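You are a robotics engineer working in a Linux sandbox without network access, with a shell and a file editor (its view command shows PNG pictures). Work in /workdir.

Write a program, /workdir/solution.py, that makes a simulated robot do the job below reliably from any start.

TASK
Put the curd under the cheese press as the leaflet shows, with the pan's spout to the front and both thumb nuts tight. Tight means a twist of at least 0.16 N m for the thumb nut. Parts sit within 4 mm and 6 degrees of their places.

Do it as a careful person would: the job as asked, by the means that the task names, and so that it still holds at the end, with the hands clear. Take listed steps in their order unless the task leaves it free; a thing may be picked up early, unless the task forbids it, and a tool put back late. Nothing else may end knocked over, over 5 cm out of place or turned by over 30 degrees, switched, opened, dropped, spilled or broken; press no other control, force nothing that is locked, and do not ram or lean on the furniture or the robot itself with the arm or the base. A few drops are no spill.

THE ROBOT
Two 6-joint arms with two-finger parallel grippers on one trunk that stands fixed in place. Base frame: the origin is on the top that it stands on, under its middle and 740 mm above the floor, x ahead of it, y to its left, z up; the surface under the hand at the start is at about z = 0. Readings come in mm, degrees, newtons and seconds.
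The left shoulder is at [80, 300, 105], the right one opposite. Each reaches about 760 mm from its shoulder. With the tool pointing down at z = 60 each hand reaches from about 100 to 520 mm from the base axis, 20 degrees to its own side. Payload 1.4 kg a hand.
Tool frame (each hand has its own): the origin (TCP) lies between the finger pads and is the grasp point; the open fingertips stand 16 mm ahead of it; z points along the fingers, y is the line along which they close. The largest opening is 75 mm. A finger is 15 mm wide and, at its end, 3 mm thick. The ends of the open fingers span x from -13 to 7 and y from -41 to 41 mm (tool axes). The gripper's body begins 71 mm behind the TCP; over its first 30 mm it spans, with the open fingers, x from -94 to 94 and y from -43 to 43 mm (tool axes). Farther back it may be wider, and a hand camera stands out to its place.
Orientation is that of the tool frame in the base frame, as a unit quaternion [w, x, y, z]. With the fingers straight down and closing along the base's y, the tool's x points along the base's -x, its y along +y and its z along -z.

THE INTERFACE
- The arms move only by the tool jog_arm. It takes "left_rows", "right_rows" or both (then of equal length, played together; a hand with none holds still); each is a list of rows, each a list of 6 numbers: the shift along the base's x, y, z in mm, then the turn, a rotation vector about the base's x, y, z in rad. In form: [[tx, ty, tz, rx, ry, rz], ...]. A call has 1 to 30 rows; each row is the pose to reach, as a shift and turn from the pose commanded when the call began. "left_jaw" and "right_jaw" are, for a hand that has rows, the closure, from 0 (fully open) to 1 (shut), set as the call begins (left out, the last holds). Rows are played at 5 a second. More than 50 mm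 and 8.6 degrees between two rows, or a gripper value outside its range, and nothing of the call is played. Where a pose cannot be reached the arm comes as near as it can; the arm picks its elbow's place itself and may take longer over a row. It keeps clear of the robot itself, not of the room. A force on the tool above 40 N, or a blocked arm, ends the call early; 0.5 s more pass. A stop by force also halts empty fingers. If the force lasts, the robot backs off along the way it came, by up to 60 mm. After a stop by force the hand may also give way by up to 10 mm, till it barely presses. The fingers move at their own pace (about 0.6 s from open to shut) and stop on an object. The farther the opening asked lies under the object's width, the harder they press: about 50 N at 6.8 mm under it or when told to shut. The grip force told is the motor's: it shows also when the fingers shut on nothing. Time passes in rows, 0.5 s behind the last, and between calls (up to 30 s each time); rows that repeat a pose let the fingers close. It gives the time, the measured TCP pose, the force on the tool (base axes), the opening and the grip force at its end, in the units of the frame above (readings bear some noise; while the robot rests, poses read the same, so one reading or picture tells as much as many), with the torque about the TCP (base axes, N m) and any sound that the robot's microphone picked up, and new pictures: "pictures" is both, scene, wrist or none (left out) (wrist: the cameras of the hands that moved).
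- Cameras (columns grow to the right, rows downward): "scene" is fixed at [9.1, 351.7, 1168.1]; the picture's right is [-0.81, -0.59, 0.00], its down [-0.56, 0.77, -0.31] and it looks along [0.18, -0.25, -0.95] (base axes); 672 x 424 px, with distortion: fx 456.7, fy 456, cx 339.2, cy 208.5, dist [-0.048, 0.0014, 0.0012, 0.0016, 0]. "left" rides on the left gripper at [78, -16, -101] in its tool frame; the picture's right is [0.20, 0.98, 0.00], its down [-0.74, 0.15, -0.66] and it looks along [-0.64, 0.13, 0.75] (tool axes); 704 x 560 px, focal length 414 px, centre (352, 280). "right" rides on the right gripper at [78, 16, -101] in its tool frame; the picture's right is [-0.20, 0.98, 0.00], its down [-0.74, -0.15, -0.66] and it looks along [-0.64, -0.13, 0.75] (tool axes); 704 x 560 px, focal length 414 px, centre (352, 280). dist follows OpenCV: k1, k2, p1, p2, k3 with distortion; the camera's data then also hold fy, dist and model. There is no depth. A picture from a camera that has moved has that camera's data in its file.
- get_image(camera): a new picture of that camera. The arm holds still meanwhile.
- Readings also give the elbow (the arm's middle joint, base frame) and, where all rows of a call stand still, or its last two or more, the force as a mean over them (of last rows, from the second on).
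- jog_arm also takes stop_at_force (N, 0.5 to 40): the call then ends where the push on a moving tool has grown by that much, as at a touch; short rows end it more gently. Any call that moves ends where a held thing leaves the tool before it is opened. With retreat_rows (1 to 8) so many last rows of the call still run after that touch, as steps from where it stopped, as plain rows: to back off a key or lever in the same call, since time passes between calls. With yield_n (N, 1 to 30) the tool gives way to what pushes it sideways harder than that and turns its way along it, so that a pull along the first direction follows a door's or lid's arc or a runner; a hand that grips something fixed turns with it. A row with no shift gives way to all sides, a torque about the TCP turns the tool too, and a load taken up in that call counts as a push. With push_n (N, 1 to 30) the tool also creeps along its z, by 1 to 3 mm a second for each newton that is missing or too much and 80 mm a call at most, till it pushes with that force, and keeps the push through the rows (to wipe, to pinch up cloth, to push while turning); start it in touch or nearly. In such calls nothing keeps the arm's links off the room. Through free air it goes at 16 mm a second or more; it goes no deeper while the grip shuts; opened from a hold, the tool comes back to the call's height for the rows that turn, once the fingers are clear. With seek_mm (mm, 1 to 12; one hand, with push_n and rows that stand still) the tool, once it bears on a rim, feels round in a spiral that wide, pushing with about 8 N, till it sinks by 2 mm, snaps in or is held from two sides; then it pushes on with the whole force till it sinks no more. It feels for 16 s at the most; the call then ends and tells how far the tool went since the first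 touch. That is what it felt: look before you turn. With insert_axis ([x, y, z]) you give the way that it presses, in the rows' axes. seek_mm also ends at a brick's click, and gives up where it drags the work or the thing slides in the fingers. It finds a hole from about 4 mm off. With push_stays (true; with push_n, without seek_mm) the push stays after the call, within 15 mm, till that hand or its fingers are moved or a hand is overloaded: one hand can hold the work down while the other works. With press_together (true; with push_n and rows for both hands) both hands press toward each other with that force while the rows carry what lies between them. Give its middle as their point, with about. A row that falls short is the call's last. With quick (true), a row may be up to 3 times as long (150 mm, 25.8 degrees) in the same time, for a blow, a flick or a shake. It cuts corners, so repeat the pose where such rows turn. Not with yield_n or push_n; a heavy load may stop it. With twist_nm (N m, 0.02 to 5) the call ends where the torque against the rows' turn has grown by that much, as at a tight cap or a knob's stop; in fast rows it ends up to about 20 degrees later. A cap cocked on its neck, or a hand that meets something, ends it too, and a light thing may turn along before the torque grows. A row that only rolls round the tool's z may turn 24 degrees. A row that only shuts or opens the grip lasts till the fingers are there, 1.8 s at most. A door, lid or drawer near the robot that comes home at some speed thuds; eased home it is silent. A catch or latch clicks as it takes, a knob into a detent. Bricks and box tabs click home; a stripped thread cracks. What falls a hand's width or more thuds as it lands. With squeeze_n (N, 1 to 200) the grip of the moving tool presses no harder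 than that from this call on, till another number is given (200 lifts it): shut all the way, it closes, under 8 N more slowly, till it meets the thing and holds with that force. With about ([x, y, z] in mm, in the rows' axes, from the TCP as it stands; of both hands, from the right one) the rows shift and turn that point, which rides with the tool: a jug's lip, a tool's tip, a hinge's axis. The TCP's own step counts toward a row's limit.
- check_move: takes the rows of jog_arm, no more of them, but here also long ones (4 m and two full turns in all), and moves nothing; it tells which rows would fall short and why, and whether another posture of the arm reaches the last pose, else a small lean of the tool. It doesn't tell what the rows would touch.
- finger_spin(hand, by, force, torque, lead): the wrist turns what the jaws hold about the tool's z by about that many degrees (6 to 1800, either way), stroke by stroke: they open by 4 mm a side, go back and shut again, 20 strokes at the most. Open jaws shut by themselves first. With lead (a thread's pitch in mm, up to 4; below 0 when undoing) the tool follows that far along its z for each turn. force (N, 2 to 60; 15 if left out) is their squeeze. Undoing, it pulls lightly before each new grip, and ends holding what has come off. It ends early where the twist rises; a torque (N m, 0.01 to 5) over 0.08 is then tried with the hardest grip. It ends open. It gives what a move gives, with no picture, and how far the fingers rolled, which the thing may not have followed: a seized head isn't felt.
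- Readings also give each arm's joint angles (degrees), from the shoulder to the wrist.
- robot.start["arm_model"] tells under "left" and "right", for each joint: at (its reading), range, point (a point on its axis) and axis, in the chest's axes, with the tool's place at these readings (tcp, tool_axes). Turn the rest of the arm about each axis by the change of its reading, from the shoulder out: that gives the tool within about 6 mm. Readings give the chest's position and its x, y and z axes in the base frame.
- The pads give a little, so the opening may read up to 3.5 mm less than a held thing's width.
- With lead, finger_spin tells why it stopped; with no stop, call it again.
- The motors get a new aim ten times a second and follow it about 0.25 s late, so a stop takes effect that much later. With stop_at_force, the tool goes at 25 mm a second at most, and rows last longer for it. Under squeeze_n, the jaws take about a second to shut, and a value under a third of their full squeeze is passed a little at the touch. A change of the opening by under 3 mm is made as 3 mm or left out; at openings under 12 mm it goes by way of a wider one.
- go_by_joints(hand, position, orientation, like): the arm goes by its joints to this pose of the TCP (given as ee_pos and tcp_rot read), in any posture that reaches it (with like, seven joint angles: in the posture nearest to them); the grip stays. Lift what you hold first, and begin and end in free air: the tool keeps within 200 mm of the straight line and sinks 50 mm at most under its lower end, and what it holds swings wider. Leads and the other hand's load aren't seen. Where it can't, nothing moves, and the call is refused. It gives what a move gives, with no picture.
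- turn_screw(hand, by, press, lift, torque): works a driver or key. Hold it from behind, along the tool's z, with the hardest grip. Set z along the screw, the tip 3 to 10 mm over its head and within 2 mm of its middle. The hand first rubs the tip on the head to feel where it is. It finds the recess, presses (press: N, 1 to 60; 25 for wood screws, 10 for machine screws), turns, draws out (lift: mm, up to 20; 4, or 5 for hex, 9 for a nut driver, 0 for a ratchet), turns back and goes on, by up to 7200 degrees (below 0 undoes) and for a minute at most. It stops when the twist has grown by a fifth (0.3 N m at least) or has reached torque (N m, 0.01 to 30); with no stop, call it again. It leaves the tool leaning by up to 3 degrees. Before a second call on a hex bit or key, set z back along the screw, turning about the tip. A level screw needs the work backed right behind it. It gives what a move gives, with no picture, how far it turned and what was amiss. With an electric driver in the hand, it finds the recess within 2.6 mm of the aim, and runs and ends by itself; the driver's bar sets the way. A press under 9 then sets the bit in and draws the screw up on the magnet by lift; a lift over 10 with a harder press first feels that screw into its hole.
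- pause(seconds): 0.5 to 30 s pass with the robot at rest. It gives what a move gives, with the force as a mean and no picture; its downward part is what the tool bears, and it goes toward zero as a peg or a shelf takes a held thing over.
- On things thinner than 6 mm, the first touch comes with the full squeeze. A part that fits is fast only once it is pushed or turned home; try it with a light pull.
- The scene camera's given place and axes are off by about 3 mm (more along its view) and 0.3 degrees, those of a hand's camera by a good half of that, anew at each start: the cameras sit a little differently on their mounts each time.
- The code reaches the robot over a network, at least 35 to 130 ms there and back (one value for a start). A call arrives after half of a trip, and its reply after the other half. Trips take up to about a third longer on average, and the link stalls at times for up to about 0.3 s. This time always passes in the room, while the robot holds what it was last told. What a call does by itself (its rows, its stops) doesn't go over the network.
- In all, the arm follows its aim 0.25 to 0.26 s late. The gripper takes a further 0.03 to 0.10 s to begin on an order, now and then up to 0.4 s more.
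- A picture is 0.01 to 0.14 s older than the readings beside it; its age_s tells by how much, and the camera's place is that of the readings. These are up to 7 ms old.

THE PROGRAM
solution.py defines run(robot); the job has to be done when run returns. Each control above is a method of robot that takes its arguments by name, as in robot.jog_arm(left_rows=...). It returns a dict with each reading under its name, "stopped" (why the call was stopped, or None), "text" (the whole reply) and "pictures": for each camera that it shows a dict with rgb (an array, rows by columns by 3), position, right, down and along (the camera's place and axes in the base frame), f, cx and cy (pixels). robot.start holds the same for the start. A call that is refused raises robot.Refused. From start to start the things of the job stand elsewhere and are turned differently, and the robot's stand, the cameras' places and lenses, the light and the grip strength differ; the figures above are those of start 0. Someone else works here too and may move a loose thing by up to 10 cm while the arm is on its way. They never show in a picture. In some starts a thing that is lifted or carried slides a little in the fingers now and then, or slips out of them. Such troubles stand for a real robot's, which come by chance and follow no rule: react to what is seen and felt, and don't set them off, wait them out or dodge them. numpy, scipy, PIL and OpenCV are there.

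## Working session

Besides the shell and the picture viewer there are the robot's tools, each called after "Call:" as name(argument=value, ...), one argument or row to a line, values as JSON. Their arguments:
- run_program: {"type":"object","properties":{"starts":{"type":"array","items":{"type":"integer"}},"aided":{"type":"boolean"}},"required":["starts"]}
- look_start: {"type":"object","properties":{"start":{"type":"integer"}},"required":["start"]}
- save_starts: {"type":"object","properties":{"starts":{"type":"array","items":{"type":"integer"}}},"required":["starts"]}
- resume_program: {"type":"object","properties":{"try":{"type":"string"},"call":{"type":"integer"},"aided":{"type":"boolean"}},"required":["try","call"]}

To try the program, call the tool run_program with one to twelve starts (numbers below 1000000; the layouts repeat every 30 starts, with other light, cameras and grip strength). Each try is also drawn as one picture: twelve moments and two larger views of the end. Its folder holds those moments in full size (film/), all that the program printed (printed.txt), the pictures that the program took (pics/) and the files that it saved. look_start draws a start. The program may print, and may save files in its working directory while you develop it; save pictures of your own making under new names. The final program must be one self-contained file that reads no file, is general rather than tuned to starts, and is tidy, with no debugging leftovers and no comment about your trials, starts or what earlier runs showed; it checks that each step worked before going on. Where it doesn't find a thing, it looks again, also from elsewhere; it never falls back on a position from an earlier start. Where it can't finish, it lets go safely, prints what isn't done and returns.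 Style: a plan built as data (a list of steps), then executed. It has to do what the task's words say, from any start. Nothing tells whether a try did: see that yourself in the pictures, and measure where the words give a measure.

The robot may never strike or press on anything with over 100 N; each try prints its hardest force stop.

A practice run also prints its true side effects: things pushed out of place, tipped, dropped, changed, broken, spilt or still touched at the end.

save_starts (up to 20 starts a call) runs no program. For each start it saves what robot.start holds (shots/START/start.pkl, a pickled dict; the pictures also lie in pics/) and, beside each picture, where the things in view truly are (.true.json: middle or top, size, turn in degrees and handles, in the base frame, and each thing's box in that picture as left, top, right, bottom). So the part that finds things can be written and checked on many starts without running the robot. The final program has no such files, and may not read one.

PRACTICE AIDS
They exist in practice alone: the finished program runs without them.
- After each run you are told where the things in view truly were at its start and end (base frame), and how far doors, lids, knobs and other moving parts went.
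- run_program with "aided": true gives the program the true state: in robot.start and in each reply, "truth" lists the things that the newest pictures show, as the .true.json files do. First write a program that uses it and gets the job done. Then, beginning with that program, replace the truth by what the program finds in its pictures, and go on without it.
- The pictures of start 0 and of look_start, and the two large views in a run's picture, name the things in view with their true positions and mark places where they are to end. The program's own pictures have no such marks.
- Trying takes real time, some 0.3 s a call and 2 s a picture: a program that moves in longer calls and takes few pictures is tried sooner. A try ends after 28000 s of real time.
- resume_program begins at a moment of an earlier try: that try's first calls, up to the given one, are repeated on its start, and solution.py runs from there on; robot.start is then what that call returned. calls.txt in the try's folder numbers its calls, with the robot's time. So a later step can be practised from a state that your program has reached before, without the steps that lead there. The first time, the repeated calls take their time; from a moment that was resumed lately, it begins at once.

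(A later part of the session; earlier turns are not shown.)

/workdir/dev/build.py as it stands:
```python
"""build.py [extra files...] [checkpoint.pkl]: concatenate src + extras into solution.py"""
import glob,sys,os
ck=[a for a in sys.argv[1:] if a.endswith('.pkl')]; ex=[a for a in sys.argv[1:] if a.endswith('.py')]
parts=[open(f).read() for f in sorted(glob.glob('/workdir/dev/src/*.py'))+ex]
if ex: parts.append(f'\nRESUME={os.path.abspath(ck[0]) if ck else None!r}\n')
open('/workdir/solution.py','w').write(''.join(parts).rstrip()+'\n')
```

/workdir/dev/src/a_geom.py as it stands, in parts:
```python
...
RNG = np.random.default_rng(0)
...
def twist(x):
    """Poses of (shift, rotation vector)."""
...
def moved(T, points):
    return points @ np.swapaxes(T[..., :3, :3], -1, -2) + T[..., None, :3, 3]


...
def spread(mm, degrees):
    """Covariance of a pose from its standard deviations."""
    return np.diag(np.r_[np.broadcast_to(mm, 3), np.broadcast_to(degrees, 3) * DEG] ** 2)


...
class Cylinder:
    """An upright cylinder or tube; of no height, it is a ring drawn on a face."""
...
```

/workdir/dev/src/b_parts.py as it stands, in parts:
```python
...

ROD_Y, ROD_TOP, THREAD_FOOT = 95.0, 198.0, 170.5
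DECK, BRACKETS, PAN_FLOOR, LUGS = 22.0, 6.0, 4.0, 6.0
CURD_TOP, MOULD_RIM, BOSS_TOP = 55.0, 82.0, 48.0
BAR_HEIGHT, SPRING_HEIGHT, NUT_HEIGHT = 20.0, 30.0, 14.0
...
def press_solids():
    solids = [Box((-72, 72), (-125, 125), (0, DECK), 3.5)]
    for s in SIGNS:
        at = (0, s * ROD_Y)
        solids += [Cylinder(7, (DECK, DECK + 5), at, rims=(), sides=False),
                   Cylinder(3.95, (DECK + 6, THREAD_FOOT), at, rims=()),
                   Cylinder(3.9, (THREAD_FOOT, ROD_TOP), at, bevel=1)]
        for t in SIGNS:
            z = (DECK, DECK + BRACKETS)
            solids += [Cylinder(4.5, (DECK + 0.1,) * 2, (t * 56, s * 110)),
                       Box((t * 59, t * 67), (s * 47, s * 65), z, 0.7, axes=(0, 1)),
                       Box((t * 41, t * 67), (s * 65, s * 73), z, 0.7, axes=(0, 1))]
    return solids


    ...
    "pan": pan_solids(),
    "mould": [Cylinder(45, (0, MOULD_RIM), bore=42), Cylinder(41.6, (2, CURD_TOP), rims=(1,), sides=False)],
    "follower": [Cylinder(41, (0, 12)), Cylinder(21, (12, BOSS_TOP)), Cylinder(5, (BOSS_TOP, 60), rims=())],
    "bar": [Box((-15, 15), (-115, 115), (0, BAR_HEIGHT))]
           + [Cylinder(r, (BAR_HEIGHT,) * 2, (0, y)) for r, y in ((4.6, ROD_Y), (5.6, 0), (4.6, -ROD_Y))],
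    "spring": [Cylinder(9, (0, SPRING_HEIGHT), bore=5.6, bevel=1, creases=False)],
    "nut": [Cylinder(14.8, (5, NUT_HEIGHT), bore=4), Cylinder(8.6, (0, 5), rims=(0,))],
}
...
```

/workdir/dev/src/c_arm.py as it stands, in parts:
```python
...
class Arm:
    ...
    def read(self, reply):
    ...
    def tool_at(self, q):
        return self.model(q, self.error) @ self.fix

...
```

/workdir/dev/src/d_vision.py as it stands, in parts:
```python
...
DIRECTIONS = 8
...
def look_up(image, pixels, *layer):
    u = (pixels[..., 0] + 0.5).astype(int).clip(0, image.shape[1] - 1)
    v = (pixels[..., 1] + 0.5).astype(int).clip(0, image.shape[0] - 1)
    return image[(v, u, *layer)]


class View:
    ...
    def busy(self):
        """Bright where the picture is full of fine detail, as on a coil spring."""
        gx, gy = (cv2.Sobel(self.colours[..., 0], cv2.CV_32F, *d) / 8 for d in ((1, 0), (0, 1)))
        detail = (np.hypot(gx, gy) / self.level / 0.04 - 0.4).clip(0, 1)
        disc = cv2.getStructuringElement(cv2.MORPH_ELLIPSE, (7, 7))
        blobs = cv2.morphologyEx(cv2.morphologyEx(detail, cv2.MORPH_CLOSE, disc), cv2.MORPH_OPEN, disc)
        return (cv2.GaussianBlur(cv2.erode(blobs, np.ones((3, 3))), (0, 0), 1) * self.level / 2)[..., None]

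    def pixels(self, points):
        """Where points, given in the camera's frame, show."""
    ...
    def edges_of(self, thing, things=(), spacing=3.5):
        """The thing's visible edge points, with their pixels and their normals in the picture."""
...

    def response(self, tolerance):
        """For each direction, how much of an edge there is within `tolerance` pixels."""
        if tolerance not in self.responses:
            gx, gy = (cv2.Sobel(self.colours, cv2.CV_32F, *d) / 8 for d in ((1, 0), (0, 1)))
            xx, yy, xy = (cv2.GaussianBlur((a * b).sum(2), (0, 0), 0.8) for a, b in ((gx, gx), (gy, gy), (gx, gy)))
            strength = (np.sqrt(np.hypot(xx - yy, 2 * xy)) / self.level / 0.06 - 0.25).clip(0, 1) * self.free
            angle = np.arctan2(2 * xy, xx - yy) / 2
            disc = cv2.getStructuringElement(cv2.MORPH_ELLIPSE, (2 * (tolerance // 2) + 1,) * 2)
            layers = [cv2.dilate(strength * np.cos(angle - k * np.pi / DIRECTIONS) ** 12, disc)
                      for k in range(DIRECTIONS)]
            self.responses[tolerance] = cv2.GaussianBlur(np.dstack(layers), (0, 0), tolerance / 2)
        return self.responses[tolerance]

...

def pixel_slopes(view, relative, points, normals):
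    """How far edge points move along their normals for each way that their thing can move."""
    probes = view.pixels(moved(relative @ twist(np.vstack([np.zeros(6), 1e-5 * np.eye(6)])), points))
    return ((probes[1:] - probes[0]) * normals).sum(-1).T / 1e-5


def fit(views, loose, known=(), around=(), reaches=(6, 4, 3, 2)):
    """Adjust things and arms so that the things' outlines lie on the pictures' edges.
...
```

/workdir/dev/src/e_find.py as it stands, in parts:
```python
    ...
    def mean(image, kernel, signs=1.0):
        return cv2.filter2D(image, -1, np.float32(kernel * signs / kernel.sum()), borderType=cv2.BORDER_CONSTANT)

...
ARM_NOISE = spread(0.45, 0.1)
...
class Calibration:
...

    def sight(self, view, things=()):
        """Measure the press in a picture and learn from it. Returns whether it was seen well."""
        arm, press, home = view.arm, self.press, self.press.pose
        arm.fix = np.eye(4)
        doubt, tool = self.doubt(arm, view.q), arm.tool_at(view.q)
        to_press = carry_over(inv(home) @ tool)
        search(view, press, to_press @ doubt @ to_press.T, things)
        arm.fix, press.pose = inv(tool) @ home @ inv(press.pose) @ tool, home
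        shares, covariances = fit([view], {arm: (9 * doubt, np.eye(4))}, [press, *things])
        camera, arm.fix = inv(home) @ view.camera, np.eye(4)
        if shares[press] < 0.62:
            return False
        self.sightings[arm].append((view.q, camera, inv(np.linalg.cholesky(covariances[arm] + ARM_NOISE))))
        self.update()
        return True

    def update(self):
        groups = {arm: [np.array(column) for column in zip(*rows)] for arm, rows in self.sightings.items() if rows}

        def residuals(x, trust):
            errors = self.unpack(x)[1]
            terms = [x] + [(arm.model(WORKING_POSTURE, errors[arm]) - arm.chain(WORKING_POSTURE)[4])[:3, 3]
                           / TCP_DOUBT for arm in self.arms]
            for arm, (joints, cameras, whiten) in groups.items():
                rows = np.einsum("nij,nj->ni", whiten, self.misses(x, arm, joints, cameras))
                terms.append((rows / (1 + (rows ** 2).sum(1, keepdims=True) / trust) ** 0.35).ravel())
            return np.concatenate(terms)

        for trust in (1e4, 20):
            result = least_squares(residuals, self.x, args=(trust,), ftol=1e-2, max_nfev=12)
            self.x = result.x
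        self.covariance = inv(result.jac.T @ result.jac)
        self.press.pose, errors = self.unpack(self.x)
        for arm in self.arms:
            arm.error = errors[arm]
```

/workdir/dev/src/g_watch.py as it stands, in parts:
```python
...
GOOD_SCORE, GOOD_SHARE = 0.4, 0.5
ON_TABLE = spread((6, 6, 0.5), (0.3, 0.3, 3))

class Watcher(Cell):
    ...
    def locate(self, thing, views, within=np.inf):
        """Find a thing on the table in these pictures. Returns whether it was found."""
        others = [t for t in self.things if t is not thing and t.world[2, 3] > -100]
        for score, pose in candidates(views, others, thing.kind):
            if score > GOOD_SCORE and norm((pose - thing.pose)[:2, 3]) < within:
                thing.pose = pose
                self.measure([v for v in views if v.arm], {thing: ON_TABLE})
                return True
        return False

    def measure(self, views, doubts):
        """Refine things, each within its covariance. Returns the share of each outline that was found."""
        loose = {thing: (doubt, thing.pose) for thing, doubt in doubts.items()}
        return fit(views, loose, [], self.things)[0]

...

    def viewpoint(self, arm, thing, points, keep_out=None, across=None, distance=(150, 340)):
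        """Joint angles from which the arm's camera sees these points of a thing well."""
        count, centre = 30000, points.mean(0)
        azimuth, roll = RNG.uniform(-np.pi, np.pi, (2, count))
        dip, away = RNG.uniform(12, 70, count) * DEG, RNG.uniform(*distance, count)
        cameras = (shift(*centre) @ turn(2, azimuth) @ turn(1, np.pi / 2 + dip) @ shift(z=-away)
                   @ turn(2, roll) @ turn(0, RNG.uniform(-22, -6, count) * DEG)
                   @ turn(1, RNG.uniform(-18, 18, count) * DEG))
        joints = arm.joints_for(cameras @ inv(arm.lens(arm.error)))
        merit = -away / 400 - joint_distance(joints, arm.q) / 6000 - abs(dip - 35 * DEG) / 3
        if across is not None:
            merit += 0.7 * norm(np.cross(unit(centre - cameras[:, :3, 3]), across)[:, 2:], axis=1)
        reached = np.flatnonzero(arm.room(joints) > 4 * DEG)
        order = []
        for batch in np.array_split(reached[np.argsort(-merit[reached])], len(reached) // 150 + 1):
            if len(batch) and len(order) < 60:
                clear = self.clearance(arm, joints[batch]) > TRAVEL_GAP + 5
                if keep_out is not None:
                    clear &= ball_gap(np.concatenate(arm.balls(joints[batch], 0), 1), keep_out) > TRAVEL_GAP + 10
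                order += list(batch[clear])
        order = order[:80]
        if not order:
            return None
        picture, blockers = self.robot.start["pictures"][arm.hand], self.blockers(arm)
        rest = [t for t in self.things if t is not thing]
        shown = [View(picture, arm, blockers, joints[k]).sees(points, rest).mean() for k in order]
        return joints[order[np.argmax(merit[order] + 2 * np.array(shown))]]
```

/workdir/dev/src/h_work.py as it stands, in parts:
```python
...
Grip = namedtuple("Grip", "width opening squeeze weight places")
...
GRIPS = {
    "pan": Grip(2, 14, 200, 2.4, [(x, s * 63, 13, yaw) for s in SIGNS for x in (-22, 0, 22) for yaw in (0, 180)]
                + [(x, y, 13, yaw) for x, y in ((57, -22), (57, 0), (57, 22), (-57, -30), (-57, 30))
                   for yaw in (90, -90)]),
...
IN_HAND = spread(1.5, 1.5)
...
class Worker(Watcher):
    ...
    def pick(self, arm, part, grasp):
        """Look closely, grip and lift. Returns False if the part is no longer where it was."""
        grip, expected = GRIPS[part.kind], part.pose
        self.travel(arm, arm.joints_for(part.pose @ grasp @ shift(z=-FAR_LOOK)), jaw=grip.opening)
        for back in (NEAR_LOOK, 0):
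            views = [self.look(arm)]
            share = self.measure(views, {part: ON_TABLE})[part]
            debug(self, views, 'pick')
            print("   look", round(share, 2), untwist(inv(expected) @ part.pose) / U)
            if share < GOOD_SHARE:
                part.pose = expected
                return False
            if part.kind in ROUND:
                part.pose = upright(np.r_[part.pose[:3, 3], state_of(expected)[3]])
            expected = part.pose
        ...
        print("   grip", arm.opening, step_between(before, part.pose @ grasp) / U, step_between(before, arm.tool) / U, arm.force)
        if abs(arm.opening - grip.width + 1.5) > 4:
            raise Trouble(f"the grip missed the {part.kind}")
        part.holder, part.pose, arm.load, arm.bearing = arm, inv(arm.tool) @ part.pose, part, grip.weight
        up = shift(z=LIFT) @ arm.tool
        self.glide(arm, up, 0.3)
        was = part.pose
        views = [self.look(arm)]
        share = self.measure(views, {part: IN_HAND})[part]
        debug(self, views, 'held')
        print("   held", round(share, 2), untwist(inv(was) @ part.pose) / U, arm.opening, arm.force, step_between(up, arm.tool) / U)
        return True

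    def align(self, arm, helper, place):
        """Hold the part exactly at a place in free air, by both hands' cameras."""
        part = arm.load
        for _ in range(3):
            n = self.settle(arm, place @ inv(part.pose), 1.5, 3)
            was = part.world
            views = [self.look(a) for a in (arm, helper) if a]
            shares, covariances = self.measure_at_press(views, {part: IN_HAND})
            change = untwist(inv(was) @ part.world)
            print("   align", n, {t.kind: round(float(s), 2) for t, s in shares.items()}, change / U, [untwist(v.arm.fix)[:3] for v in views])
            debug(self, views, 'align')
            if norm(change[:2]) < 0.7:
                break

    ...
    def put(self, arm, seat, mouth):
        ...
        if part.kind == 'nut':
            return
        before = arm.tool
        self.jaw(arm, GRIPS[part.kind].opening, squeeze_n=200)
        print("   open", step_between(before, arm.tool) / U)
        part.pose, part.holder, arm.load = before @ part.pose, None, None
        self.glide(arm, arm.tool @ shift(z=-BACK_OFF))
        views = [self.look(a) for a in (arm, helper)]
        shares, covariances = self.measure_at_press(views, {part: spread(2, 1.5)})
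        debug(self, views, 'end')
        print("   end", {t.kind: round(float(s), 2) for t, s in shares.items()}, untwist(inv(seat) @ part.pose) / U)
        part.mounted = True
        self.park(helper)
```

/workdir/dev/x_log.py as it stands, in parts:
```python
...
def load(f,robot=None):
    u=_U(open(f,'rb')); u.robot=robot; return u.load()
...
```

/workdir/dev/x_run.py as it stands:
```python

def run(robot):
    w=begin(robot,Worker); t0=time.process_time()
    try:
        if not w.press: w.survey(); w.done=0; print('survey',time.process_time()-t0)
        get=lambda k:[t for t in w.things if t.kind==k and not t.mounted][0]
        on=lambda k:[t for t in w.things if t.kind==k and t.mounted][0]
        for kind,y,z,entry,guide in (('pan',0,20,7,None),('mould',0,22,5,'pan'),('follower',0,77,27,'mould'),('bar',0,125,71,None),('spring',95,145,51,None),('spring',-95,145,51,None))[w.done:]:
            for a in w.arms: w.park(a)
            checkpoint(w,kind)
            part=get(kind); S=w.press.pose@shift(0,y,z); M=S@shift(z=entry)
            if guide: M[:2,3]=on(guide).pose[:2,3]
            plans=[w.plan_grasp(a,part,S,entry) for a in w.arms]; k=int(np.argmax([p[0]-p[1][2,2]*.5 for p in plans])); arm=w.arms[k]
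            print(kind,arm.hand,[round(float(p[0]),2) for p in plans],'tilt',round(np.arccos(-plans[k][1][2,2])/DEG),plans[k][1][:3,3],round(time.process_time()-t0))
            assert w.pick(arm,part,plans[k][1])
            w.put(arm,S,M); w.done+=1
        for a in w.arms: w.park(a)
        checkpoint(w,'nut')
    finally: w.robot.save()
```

View /workdir/dev/v.png

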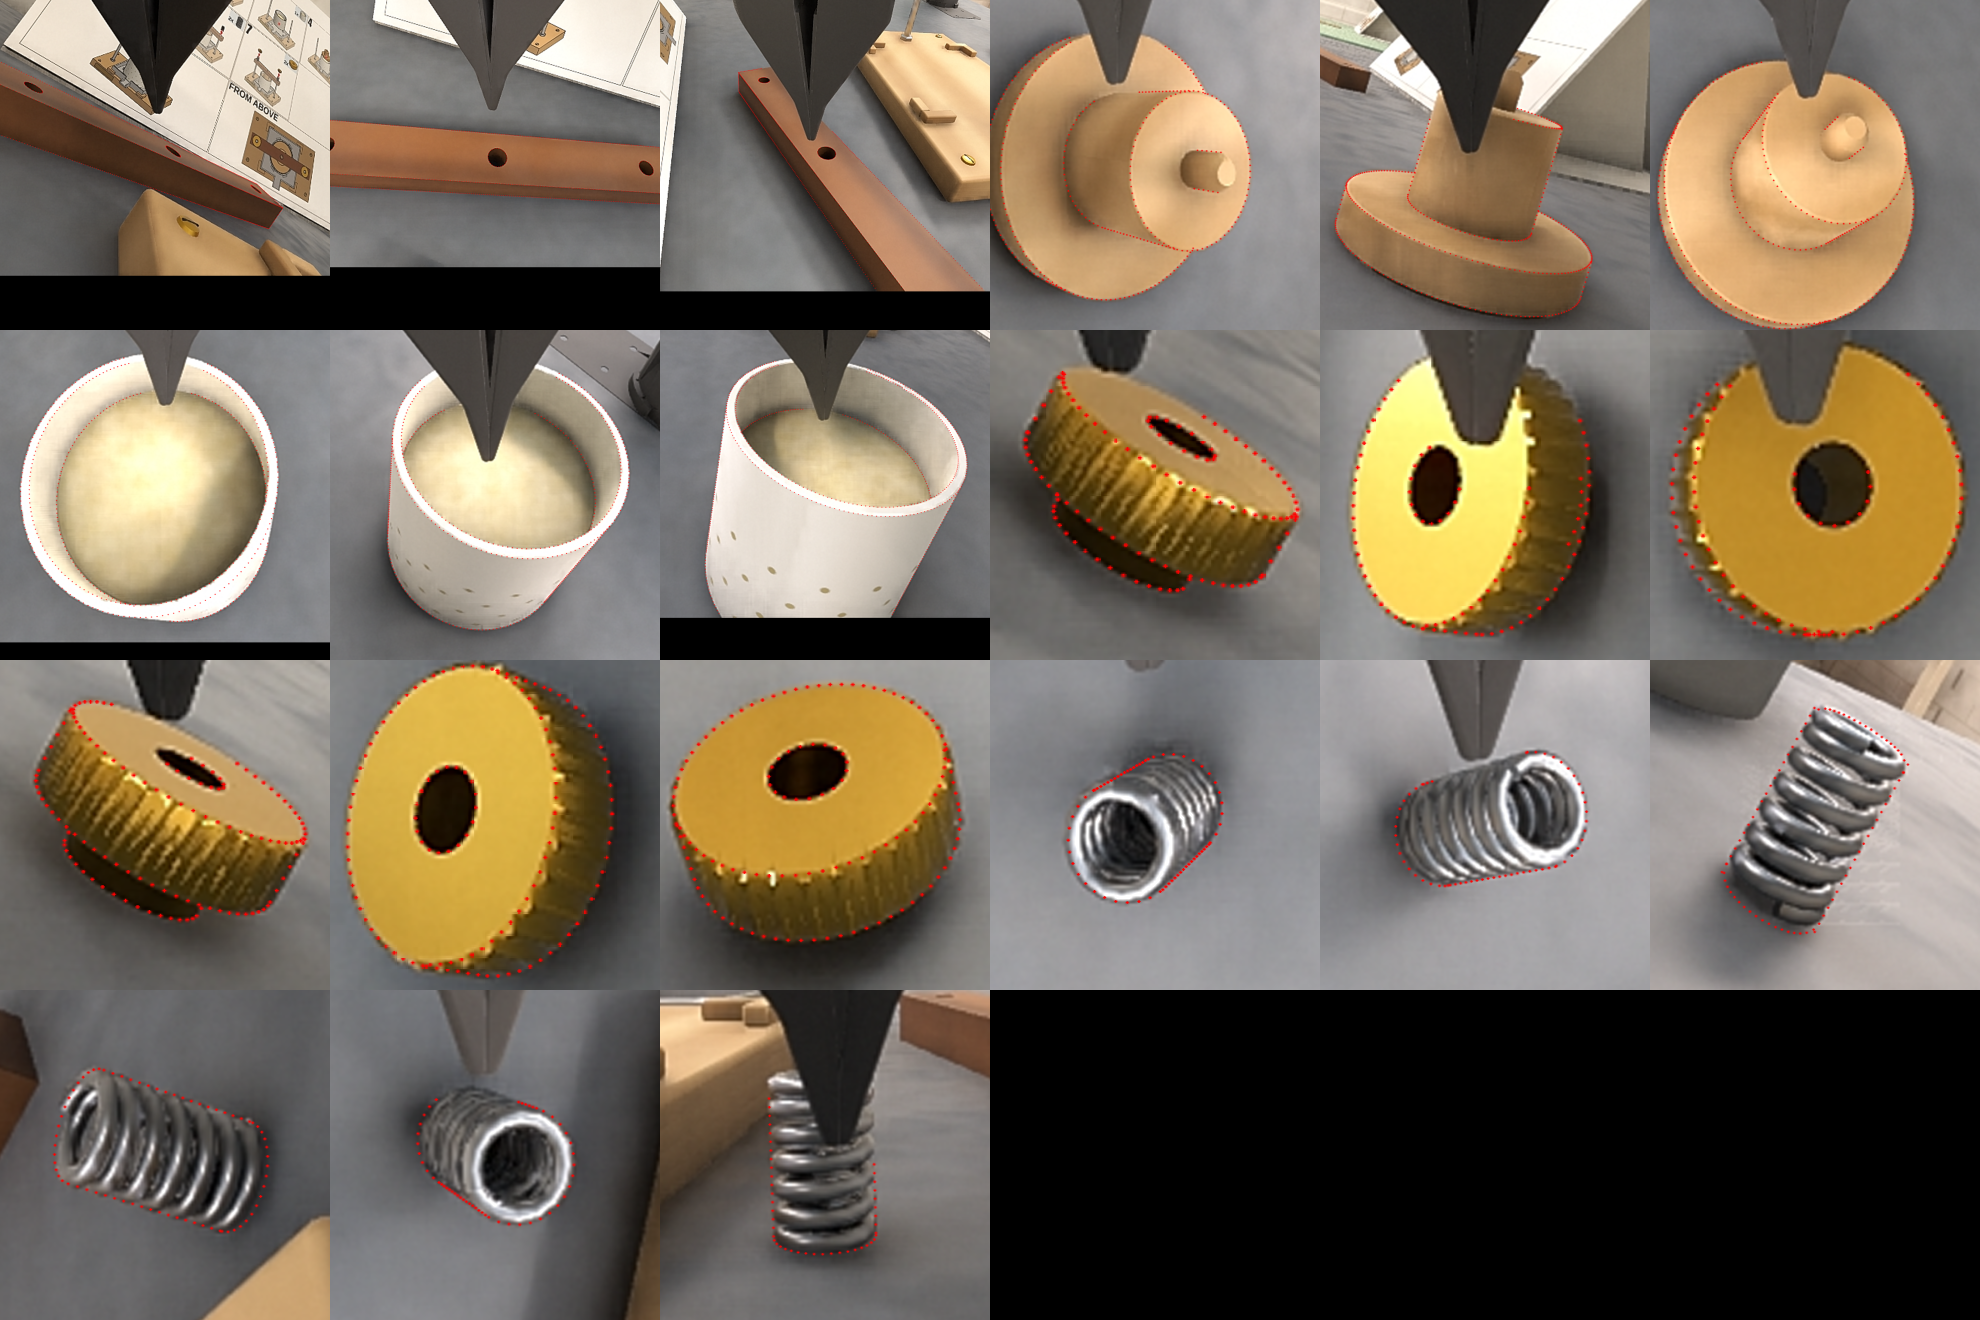

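```bash
cd /workdir/dev; python - <<'E'
p='src/b_parts.py'; s=open(p).read()
s=s.replace('95.0, 198.0, 170.5','95.0, 197.6, 169.6')
s=s.replace('''                   Cylinder(3.95, (DECK + 6, THREAD_FOOT), at, rims=()),
                   Cylinder(3.9, (THREAD_FOOT, ROD_TOP), at, bevel=1)]''','''                   Cylinder(3.95, (DECK + 6, THREAD_FOOT), at, rims=(1,)),
                   Cylinder(3.65, (THREAD_FOOT, ROD_TOP - 2), at, rims=()),
                   Cylinder(3.1, (ROD_TOP - 2, ROD_TOP), at, bevel=0.3, rims=(1,))]''')
s=s.replace('Cylinder(45, (0, MOULD_RIM), bore=42), Cylinder(41.6, (2, CURD_TOP)','Cylinder(45.1, (0, MOULD_RIM), bore=42), Cylinder(41.9, (2, CURD_TOP)')
s=s.replace('Cylinder(41, (0, 12)), Cylinder(21, (12, BOSS_TOP))','Cylinder(41, (0, 12.2)), Cylinder(21, (12.2, BOSS_TOP))')
s=s.replace('Cylinder(9, (0, SPRING_HEIGHT), bore=5.6, bevel=1,','Cylinder(8.9, (0, SPRING_HEIGHT), bore=5.6, bevel=1.5,')
s=s.replace('Cylinder(14.8, (5, NUT_HEIGHT), bore=4), Cylinder(8.6, (0, 5), rims=(0,))','Cylinder(14.9, (5, NUT_HEIGHT), bore=4.2, bevel=0.5), Cylinder(8.7, (0, 5), rims=(0,))')
open(p,'w').write(s)
p='src/d_vision.py'; s=open(p).read()
a=s.index('    def response('); b=s.index('def pixel_slopes(')
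s=s[:a]+'''    def response(self, tolerance, busy):
        """For each direction, how much of an edge there is within `tolerance` pixels."""
        if (tolerance, busy) not in self.responses:
            gx, gy = (np.atleast_3d(cv2.Sobel(self.busy if busy else self.colours, cv2.CV_32F, *d)) / 8
                      for d in ((1, 0), (0, 1)))
            xx, yy, xy = (cv2.GaussianBlur((a * b).sum(2), (0, 0), 0.8) for a, b in ((gx, gx), (gy, gy), (gx, gy)))
            contrast = np.hypot(xx - yy, 2 * xy) + 1e-6
            strength = (np.sqrt(contrast) / self.level / 0.06 - 0.25).clip(0, 1) * self.free
            disc = cv2.getStructuringElement(cv2.MORPH_ELLIPSE, (2 * (tolerance // 2) + 1,) * 2)
            layers = []
            for angle in np.arange(DIRECTIONS, dtype=np.float32) * 2 * np.pi / DIRECTIONS:
                agreement = 0.5 + ((xx - yy) * np.cos(angle) / 2 + xy * np.sin(angle)) / contrast
                layers.append(cv2.dilate(strength * cv2.pow(agreement, 6), disc))
            self.responses[tolerance, busy] = cv2.GaussianBlur(np.dstack(layers), (0, 0), tolerance / 2)
        return self.responses[tolerance, busy]

    def match(self, pixels, normals, tolerance, busy):
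        """Mean edge response of outlines; the part that is out of sight counts as a poor match."""
        layer = np.round(np.arctan2(normals[..., 1], normals[..., 0]) / np.pi * DIRECTIONS).astype(int)
        values = look_up(self.response(tolerance, busy), pixels, layer % DIRECTIONS)
        return np.where(look_up(self.free, pixels), values, 0.2).mean(-1)


def search(views, things, frame, covariance, around=(), count=5000):
    """The motion of `frame`, within its covariance, that brings the things' outlines onto the most edges."""
    outlines = []
    for view in views:
        edges = [(thing, *view.edges_of(thing, around, 5)) for thing in things]
        points = np.vstack([moved(inv(frame) @ thing.world, points) for thing, points, _, _ in edges])
        keep = RNG.permutation(len(points))[:200 // len(views) + 20]
        if len(keep) >= 8:
            outlines.append((view, inv(view.camera) @ frame, points[keep], np.vstack([e[3] for e in edges])[keep]))
    if not outlines:
        return np.eye(4)
    root, busy = np.linalg.cholesky(covariance), things[0].kind == "spring"
    slopes = np.vstack([pixel_slopes(*outline) for outline in outlines]) @ root
    draws = RNG.normal(size=(count, 6)) * 1.3
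    for tolerance in (8, 4, 2):
        motions = twist(draws @ root.T)
        score = np.mean([view.match(view.pixels(moved(relative @ motions, points)), normals, tolerance, busy)
                         for view, relative, points, normals in outlines], axis=0) - 0.002 * (draws ** 2).sum(1)
        best = draws[np.argsort(-score)[:30]]
        scatter = inv(np.eye(6) * 4 + slopes.T @ slopes / len(slopes) / (0.35 * tolerance) ** 2 * 3)
        draws = np.repeat(best, 70, axis=0) + RNG.multivariate_normal(np.zeros(6), scatter, 2100)
    return twist(root @ best[0])


'''+s[b:]
s=s.replace('self.level / 0.04 - 0.4','self.level / 0.045 - 0.55')
open(p,'w').write(s)
p='src/e_find.py'; s=open(p).read()
a=s.index('    def sight('); b=s.index('    def update(')
s=s[:a]+'''    def sight(self, view, things=()):
        """Measure the press in a picture and learn from it. Returns whether it was seen well."""
        arm, press = view.arm, self.press
        arm.fix = np.eye(4)
        doubt = self.doubt(arm, view.q)
        arm.fix = inv(search([view], [press], arm.tool_at(view.q), doubt, things))
        shares, covariances = fit([view], {arm: (9 * doubt, np.eye(4))}, [press], things)
        camera, arm.fix = inv(press.pose) @ view.camera, np.eye(4)
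        if shares[press] < 0.62:
            return False
        self.sightings[arm].append((view.q, camera, inv(np.linalg.cholesky(covariances[arm] + ARM_NOISE))))
        self.update()
        return True

'''+s[b:]
open(p,'w').write(s)
p='src/g_watch.py'; s=open(p).read()
a=s.index('    def measure(self'); b=s.index('    def viewpoint(')
s=s[:a]+'''    def measure(self, views, thing, doubt):
        """Refine a thing's pose within a covariance. Returns the share of its outline that was found."""
        expected = thing.pose
        thing.pose = expected @ search(views, [thing], thing.world, doubt, self.things)
        return fit(views, {thing: (doubt, expected)}, [], self.things)[0][thing]

    def measure_at_press(self, views, thing, doubt):
        """The same, with the hands' poses measured against the press and what is mounted on it."""
        fixed = [self.press] + [t for t in self.things if t.mounted and t is not thing]
        loose = {}
        for view in views:
            view.arm.fix = np.eye(4)
            loose[view.arm] = 3 * self.calibration.doubt(view.arm, view.q) + VIEW_DOUBT, np.eye(4)
            outlined = [t for t in fixed if t.kind != "spring"]
            view.arm.fix = inv(search([view], outlined, view.arm.tool_at(view.q), loose[view.arm][0], self.things))
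        fit(views, loose, fixed, self.things, (4, 3))
        loose.update({t: (MOUNTED_DOUBT, t.pose) for t in fixed[1:]})
        loose[thing] = doubt, thing.pose
        thing.pose = thing.pose @ search(views, [thing], thing.world, doubt, self.things)
        return fit(views, loose, [self.press], self.things, (4, 3, 2))

'''+s[b:]
s=s.replace('''ON_TABLE = spread((6, 6, 0.5), (0.3, 0.3, 3))''','''ON_TABLE = spread((5, 5, 0.7), (0.3, 0.3, 2.5))
VIEW_DOUBT, MOUNTED_DOUBT = spread(0.8, 0.1), spread((0.6, 0.6, 0.3), 0.25)''')
s=s.replace('self.measure([v for v in views if v.arm], {thing: ON_TABLE})','fit([v for v in views if v.arm], {thing: (ON_TABLE, pose)}, [], self.things)')
open(p,'w').write(s)
p='src/h_work.py'; s=open(p).read()
s=s.replace('self.measure(views, {part: ON_TABLE})[part]','self.measure(views, part, ON_TABLE)').replace('self.measure(views, {part: IN_HAND})[part]','self.measure(views, part, IN_HAND)')
s=s.replace('self.measure_at_press(views, {part: IN_HAND})','self.measure_at_press(views, part, IN_HAND)').replace('self.measure_at_press(views, {part: spread(2, 1.5)})','self.measure_at_press(views, part, spread(2, 1.5))')
s=s.replace('Grip(2, 14, 200, 2.4, [(x, s * 63, 13, yaw)','Grip(3, 14, 200, 2.7, [(x, s * 62.5, 14, yaw)').replace('[(x, y, 13, yaw) for x, y in ((57, -22), (57, 0), (57, 22), (-57, -30), (-57, 30))','[(x, y, 14, yaw) for x, y in ((56.5, -22), (56.5, 0), (56.5, 22), (-56.5, -36), (-56.5, 36))')
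open(p,'w').write(s)
E
sed -i "s/(('pan',0,20,7,None),('mould',0,22,5,'pan'),('follower',0,77,27,'mould'),('bar',0,125,71,None),('spring',95,145,51,None),('spring',-95,145,51,None))/(('pan',0,22,6,None),('mould',0,26,6,'pan'),('follower',0,81,27,'mould'),('bar',0,129,68.6,None))/" x_run.py
python build.py x_log.py x_run.py
python - <<'E'
import pickle,numpy as np
P=pickle.load(open('/workdir/dev/press.pkl','rb')); print(type(P)); print([ (k,np.round(v[:2,3] if np.ndim(v)==2 else v).tolist()) for k,v in (P.items() if isinstance(P,dict) else enumerate(P))])
E
```

```text
<class 'dict'>
[(0, [295.0, -20.0, 0.0, -0.0]), (1, [296.0, -20.0, 0.0, -0.0]), (2, [295.0, -20.0, 0.0, 0.0]), (3, [295.0, 81.0, 0.0, -0.0]), (4, [245.0, 80.0, 0.0, 0.0]), (5, [295.0, -120.0, 0.0, 0.0]), (6, [295.0, -20.0, 0.0, 0.0]), (7, [295.0, -120.0, 0.0, -0.0]), (8, [245.0, 30.0, 0.0, 0.0]), (9, [295.0, -70.0, 0.0, 0.0])]
```

Call:
run_program(
  starts=[0],
)

```text
start 0: the program ran to its end; ended at 519 s after 232 calls; force stops 0; side effects: none; picture: runs/018_start0/film.png
truly, at the start (base frame, mm): whey pan middle [357.0, 241.0, 10.0], turned -58.0 degrees; curd mould middle [451.0, -131.0, 41.0], turned -114.0 degrees; wooden follower middle [467.0, -289.0, 32.0], turned 40.0 degrees; cross bar middle [406.0, 459.0, 10.0], turned 156.0 degrees; coil spring middle [155.0, -105.0, 15.0], turned -171.0 degrees; coil spring middle [262.0, -212.0, 15.0], turned -6.0 degrees; thumb nut middle [213.0, 364.0, 7.0], turned 73.0 degrees; thumb nut middle [338.0, 365.0, 7.0], turned 90.0 degrees; leaflet middle [642.0, 8.0, 133.0], turned -87.0 degrees
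truly, at the end (base frame, mm): whey pan middle [286.0, -20.0, 35.0], turned -90.0 degrees; curd mould middle [297.0, -21.0, 71.0], turned -69.0 degrees; wooden follower middle [293.0, -20.0, 116.0], turned 122.0 degrees; cross bar middle [295.0, -116.0, 146.0], turned 91.0 degrees; coil spring middle [155.0, -105.0, 15.0], turned -171.0 degrees; coil spring middle [262.0, -212.0, 15.0], turned -6.0 degrees; leaflet middle [437.0, -138.0, 84.0], turned -98.0 degrees
3, -0.02]), array([-0.63, -2.53,  0.74])]
      hover 4 [ 1.2  -0.3   6.94 -0.21 -0.56 -0.11] [-1.3  0.9  5.8]
      in [ 1.32 -0.46  6.16 -0.68 -1.38 -0.04] [-1.6 -0.8  9. ]
      wiggled [ 2.37 -0.8   6.07 -0.66 -1.96 -0.11] [-1.9 -1.9  9. ]
      hover 4 [ 1.96 -0.91  6.68 -0.27 -0.82 -0.05] [-1.  -0.7  5.6]
      in [ 2.   -0.87  5.97 -0.74 -1.47 -0.05] [-2.   0.2 10.1]
      wiggled [ 2.07 -1.1   5.47 -1.32 -1.65  0.09] [-2.5 -1.2  9.8]
      hover 4 [ 2.05 -1.11  6.24 -0.49 -0.68  0.17] [-1.5 -1.3  4.1]
      in [ 2.04 -1.13  6.01 -0.65 -1.12  0.06] [-1.1 -0.2  9.5]
      wiggled [ 2.33 -1.1   5.61 -1.05 -1.78 -0.35] [-2.6 -0.4  9.1]
   lowered False
   rest [ 4.26 -6.28 32.91 -1.05 -1.78 -0.35] [-0.6  0.9  6.8]
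   open [ -6.64  -5.78 -11.52  -2.12   2.28   0.04]
   end {'mould': 0.86, 'pan': 0.82, 'follower': 0.29, 'press': 0.8} [ 0.27  1.19 28.5  -1.26 -3.59 -0.33]
bar left [0.39, -4.94] tilt 30 [-0.   23.   19.66] 43
   look 1.0 [-1.27  2.85  0.04  0.19 -0.01  0.51]
   look 0.57 [18.52 -5.49 -0.36  0.16 -0.11  0.54]
   grip 29.4 [ 0.21 -0.79 -0.67 -0.02  0.04 -0.12] [ 0.69  0.2  -0.09  0.09 -0.13  0.03] [-0.2  0.   0.4]
   held 0.33 [ 1.11 -0.1   0.12  1.07  0.31  0.41] 29.4 [ 0.7 -0.7 -0.8] [-2.29  0.1  -5.79 -0.19  1.14  0.14]
   place ease 0.549087279004993
   align 1 {'mould': 1.0, 'follower': 0.27, 'pan': 0.0, 'bar': 0.48, 'press': 0.84} [ 0.6  -0.99  2.51 -3.73 -1.05  2.54] [array([1.19, 0.88, 0.32]), array([-0.71,  0.11, -1.36])]
   align 1 {'mould': 1.0, 'follower': 0.24, 'pan': 0.04, 'bar': 0.55, 'press': 0.88} [ 0.23 -0.24 -0.95 -0.27 -0.01 -0.69] [array([-0.29, -0.06, -0.5 ]), array([-0.37,  0.19, -0.6 ])]
      hover 4 [-0.04  0.05  4.34 -0.01 -0.11  0.16] [-0.4  0.2 -1.7]
      in [ 0.22 -0.63 -9.92  0.33  0.38  0.12] [ 0.5 -0.6 -0.7]
      down [ 0.48 -0.72 42.05  0.41  0.31  0.14] [ 0.6 -1.  -1.2]
      down [ 0.96 -2.67 36.5  -1.15 -0.78  0.07] [0.9 0.8 2.4]
      wiggled [-0.24 -0.35 26.09  0.18  0.32 -0.19] [-0.2  0.9 -0.5]
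      down [ 0.2  -0.98 18.   -0.81 -0.45  0.08] [-0.1  0.   3. ]
      wiggled [ 0.15 -2.13 17.95 -0.97 -0.49 -0.08] [-0.1  0.8  1.7]
      down [ 0.17 -2.21 17.86 -1.64 -1.   -0.12] [-0.1  0.   4.1]
      wiggled [ 0.34 -2.57 17.83 -1.81 -1.02 -0.2 ] [-0.9  0.9  4.1]
   lowered False
   rest [ 0.37 -2.52 18.15 -1.64 -1.   -0.12] [-0.1 -0.9  2.1]
   open [-0.69 -0.5  -0.21 -0.18  0.29 -0.16]
   end {'mould': 0.57, 'follower': 0.26, 'pan': 0.3, 'bar': 0.44, 'press': 0.66} [-0.29 -1.37 14.88  4.44 -0.05  0.76]
```

```bash
cd /workdir; head -58 runs/018_start0/printed.txt | cut -c1-180
```

```text
survey 25.281468723
pan left [0.8, -0.98] tilt 10 [56.5  23.74 23.85] 26
   look 0.73 [-0.98  1.62 -1.14  0.22  0.03  0.02]
   look 0.77 [ 0.25 -0.43  0.14 -0.1  -0.07 -0.14]
   grip 2.6 [ 0.09 -0.04 -1.23  0.38 -0.02 -0.21] [-0.3   0.2  -0.01  0.31  0.09  0.01] [0.1 0.8 0.4]
   held 0.58 [ 0.01 -0.28 -0.52 -0.91 -0.75  0.44] 2.6 [-0.3  0.1 -1.6] [ 1.34 -0.25 -4.31 -0.11  0.07  0.09]
   place ease 0.8977715686319304
   align 0 {'pan': 0.84, 'press': 0.82} [ 2.13  0.3   0.56  0.91  0.25 -0.28] [array([-0.6 ,  2.03, -0.56]), array([-1.09,  0.69,  0.51])]
   align 0 {'pan': 0.82, 'press': 0.86} [-0.14 -0.22 -0.25  0.42 -0.22  0.17] [array([-0.95,  1.7 , -0.39]), array([-0.84,  0.52,  0.81])]
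      hover 1 [-0.6  -0.06  3.4  -0.2   0.12  0.25] [ 1.5 -1.1 -2.4]
      in [ 0.98 -1.01 -0.86 -0.51 -0.2   0.35] [-0.2 -0.8  0.7]
      wiggled [ 1.14 -2.84 -1.67 -1.25 -0.34 -0.12] [ 0.9 -1.2 -0.9]
      hover 1 [-0.13 -0.33  4.09 -0.27 -0.13  0.19] [ 0.7 -0.8 -2. ]
      in [ 0.72 -1.26 -0.88 -0.51 -0.22  0.19] [ 0.7 -0.1 -1.8]
      wiggled [ 0.37 -2.03 -2.14 -0.75 -0.17 -0.14] [-2.   1.5 -2.6]
      hover 3 [-0.3   0.47  3.43  0.21  0.04  0.17] [-0.2  0.2 -1.9]
      in [ 1.29 -0.66  0.13 -0.18 -0.37  0.21] [ 1.3 -0.6  2.2]
      wiggled [ 3.6  -0.53 -0.58 -0.32 -1.54 -0.18] [ 1.8 -1.3  1.4]
   lowered False
   rest [ 4.36  0.34  4.24  0.25 -1.79 -0.33] [-0.4  0.4  1.7]
   open [-0.    0.21 -0.8   0.08 -0.08  0.01]
   end {'pan': 0.81, 'press': 0.87} [ 2.48 -0.66  3.91 -0.36 -3.13 -0.32]
mould right [1.0, 1.0] tilt 20 [-33.18  28.34  82.4 ] 32
   look 0.97 [-0.74  0.43 -0.98  0.01  0.05  0.  ]
   look 0.94 [ 0.06 -0.07 -0.14  0.03 -0.04 -0.  ]
   grip 3.9 [-0.    0.94  1.23  0.19 -0.41  0.29] [ 0.47  0.58 -1.21 -0.04 -0.53  0.09] [ 1.6  0.5 -0.7]
   held 0.83 [ 1.15  0.29  0.24 -0.15 -0.39 -0.  ] 3.9 [ 0.2 -0.1 -3.9] [-0.45 -1.69 -0.74 -0.43  0.2  -0.19]
   place ease 1.0
   align 1 {'pan': 0.85, 'mould': 0.87, 'press': 0.81} [ 0.17  1.05  0.32 -0.01  0.16  0.13] [array([-1.03,  0.45, -0.06]), array([-0.44, -2.58,  0.76])]
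   align 0 {'pan': 0.83, 'mould': 0.86, 'press': 0.81} [-0.24  0.19 -0.13  0.11  0.08  0.09] [array([-0.89,  0.56, -0.06]), array([-0.42, -2.54,  0.78])]
      hover 1 [-0.63 -0.04  2.68  0.05  0.1   0.02] [ 0.1  0.8 -3.3]
      in [ 0.16  0.69 -1.08  0.2  -0.7  -0.04] [-0.1 -0.7 -1.4]
      wiggled [ 0.8   0.5  -1.13  0.2  -0.8  -0.13] [-0.1 -0.6 -1.7]
      hover 0 [ 0.15 -0.1   3.6   0.09 -0.44 -0.19] [-0.5 -0.8 -3.5]
      in [ 0.73  0.14 -0.72  0.09 -0.57 -0.12] [-0.3 -0.1 -1.1]
      wiggled [ 2.13  0.5  -1.54  0.1  -1.04 -0.09] [-0.2  0.2 -2. ]
      hover 1 [ 0.51  0.1   3.78 -0.06 -0.01 -0.  ] [-0.8 -0.4 -3.3]
      in [ 0.85  0.7   2.99  0.07 -0.59  0.04] [-1.6 -0.2  3.2]
      wiggled [ 3.04  0.69 -2.01 -0.02 -1.04 -0.1 ] [-0.3 -0.5 -2.9]
   lowered False
   rest [ 3.42 -0.87  2.84  0.07 -0.7   0.02] [-0.9  0.2  0.7]
   open [-0.41  0.29  0.1   0.09 -0.09  0.07]
   end {'pan': 0.86, 'mould': 0.86, 'press': 0.81} [ 4.25 -3.38  3.84 -2.22 -2.07  0.01]
follower right [-4.94, 0.83] tilt 20 [-3.42  0.   48.4 ] 37
   look 0.92 [ 0.03  0.86  0.19 -0.05  0.06 -0.  ]
   look 0.92 [-0.28  0.05  0.09  0.07  0.12  0.  ]
   grip 40.6 [ 0.29  0.79  0.2  -0.07  0.14  0.3 ] [-0.09 -0.1  -0.43 -0.14  0.22  0.09] [-0.6 -0.5  1.1]
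   held 0.93 [ 0.08 -0.8   0.39 -0.15 -0.02  0.  ] 40.6 [ 0.1  0.  -1.3] [-0.93 -0.16 -4.74 -0.24  0.58 -0.05]
   place ease 0.7977502029934281
   align 1 {'mould': 0.89, 'pan': 0.8, 'follower': 0.82, 'press': 0.77} [ 0.9   0.56  0.26 -0.16  0.15  0.1 ] [array([-1.05,  0.64,  0.13]), array([-0.63, -2.64,  0.7 ])]
   align 0 {'mould': 0.89, 'pan': 0.8, 'follower': 0.81, 'press': 0.75} [ 0.25 -0.05  0.22  0.06 -0.11  0.02] [array([-1.27,  0.53, -0.02]), array([-0.63, -2.53,  0.74])]
      hover 4 [ 1.2  -0.3   6.94 -0.21 -0.56 -0.11] [-1.3  0.9  5.8]
      in [ 1.32 -0.46  6.16 -0.68 -1.38 -0.04] [-1.6 -0.8  9. ]
      wiggled [ 2.37 -0.8   6.07 -0.66 -1.96 -0.11] [-1.9 -1.9  9. ]
      hover 4 [ 1.96 -0.91  6.68 -0.27 -0.82 -0.05] [-1.  -0.7  5.6]
      in [ 2.   -0.87  5.97 -0.74 -1.47 -0.05] [-2.   0.2 10.1]
      wiggled [ 2.07 -1.1   5.47 -1.32 -1.65  0.09] [-2.5 -1.2  9.8]
      hover 4 [ 2.05 -1.11  6.24 -0.49 -0.68  0.17] [-1.5 -1.3  4.1]
```

View /workdir/runs/018_start0/film.png

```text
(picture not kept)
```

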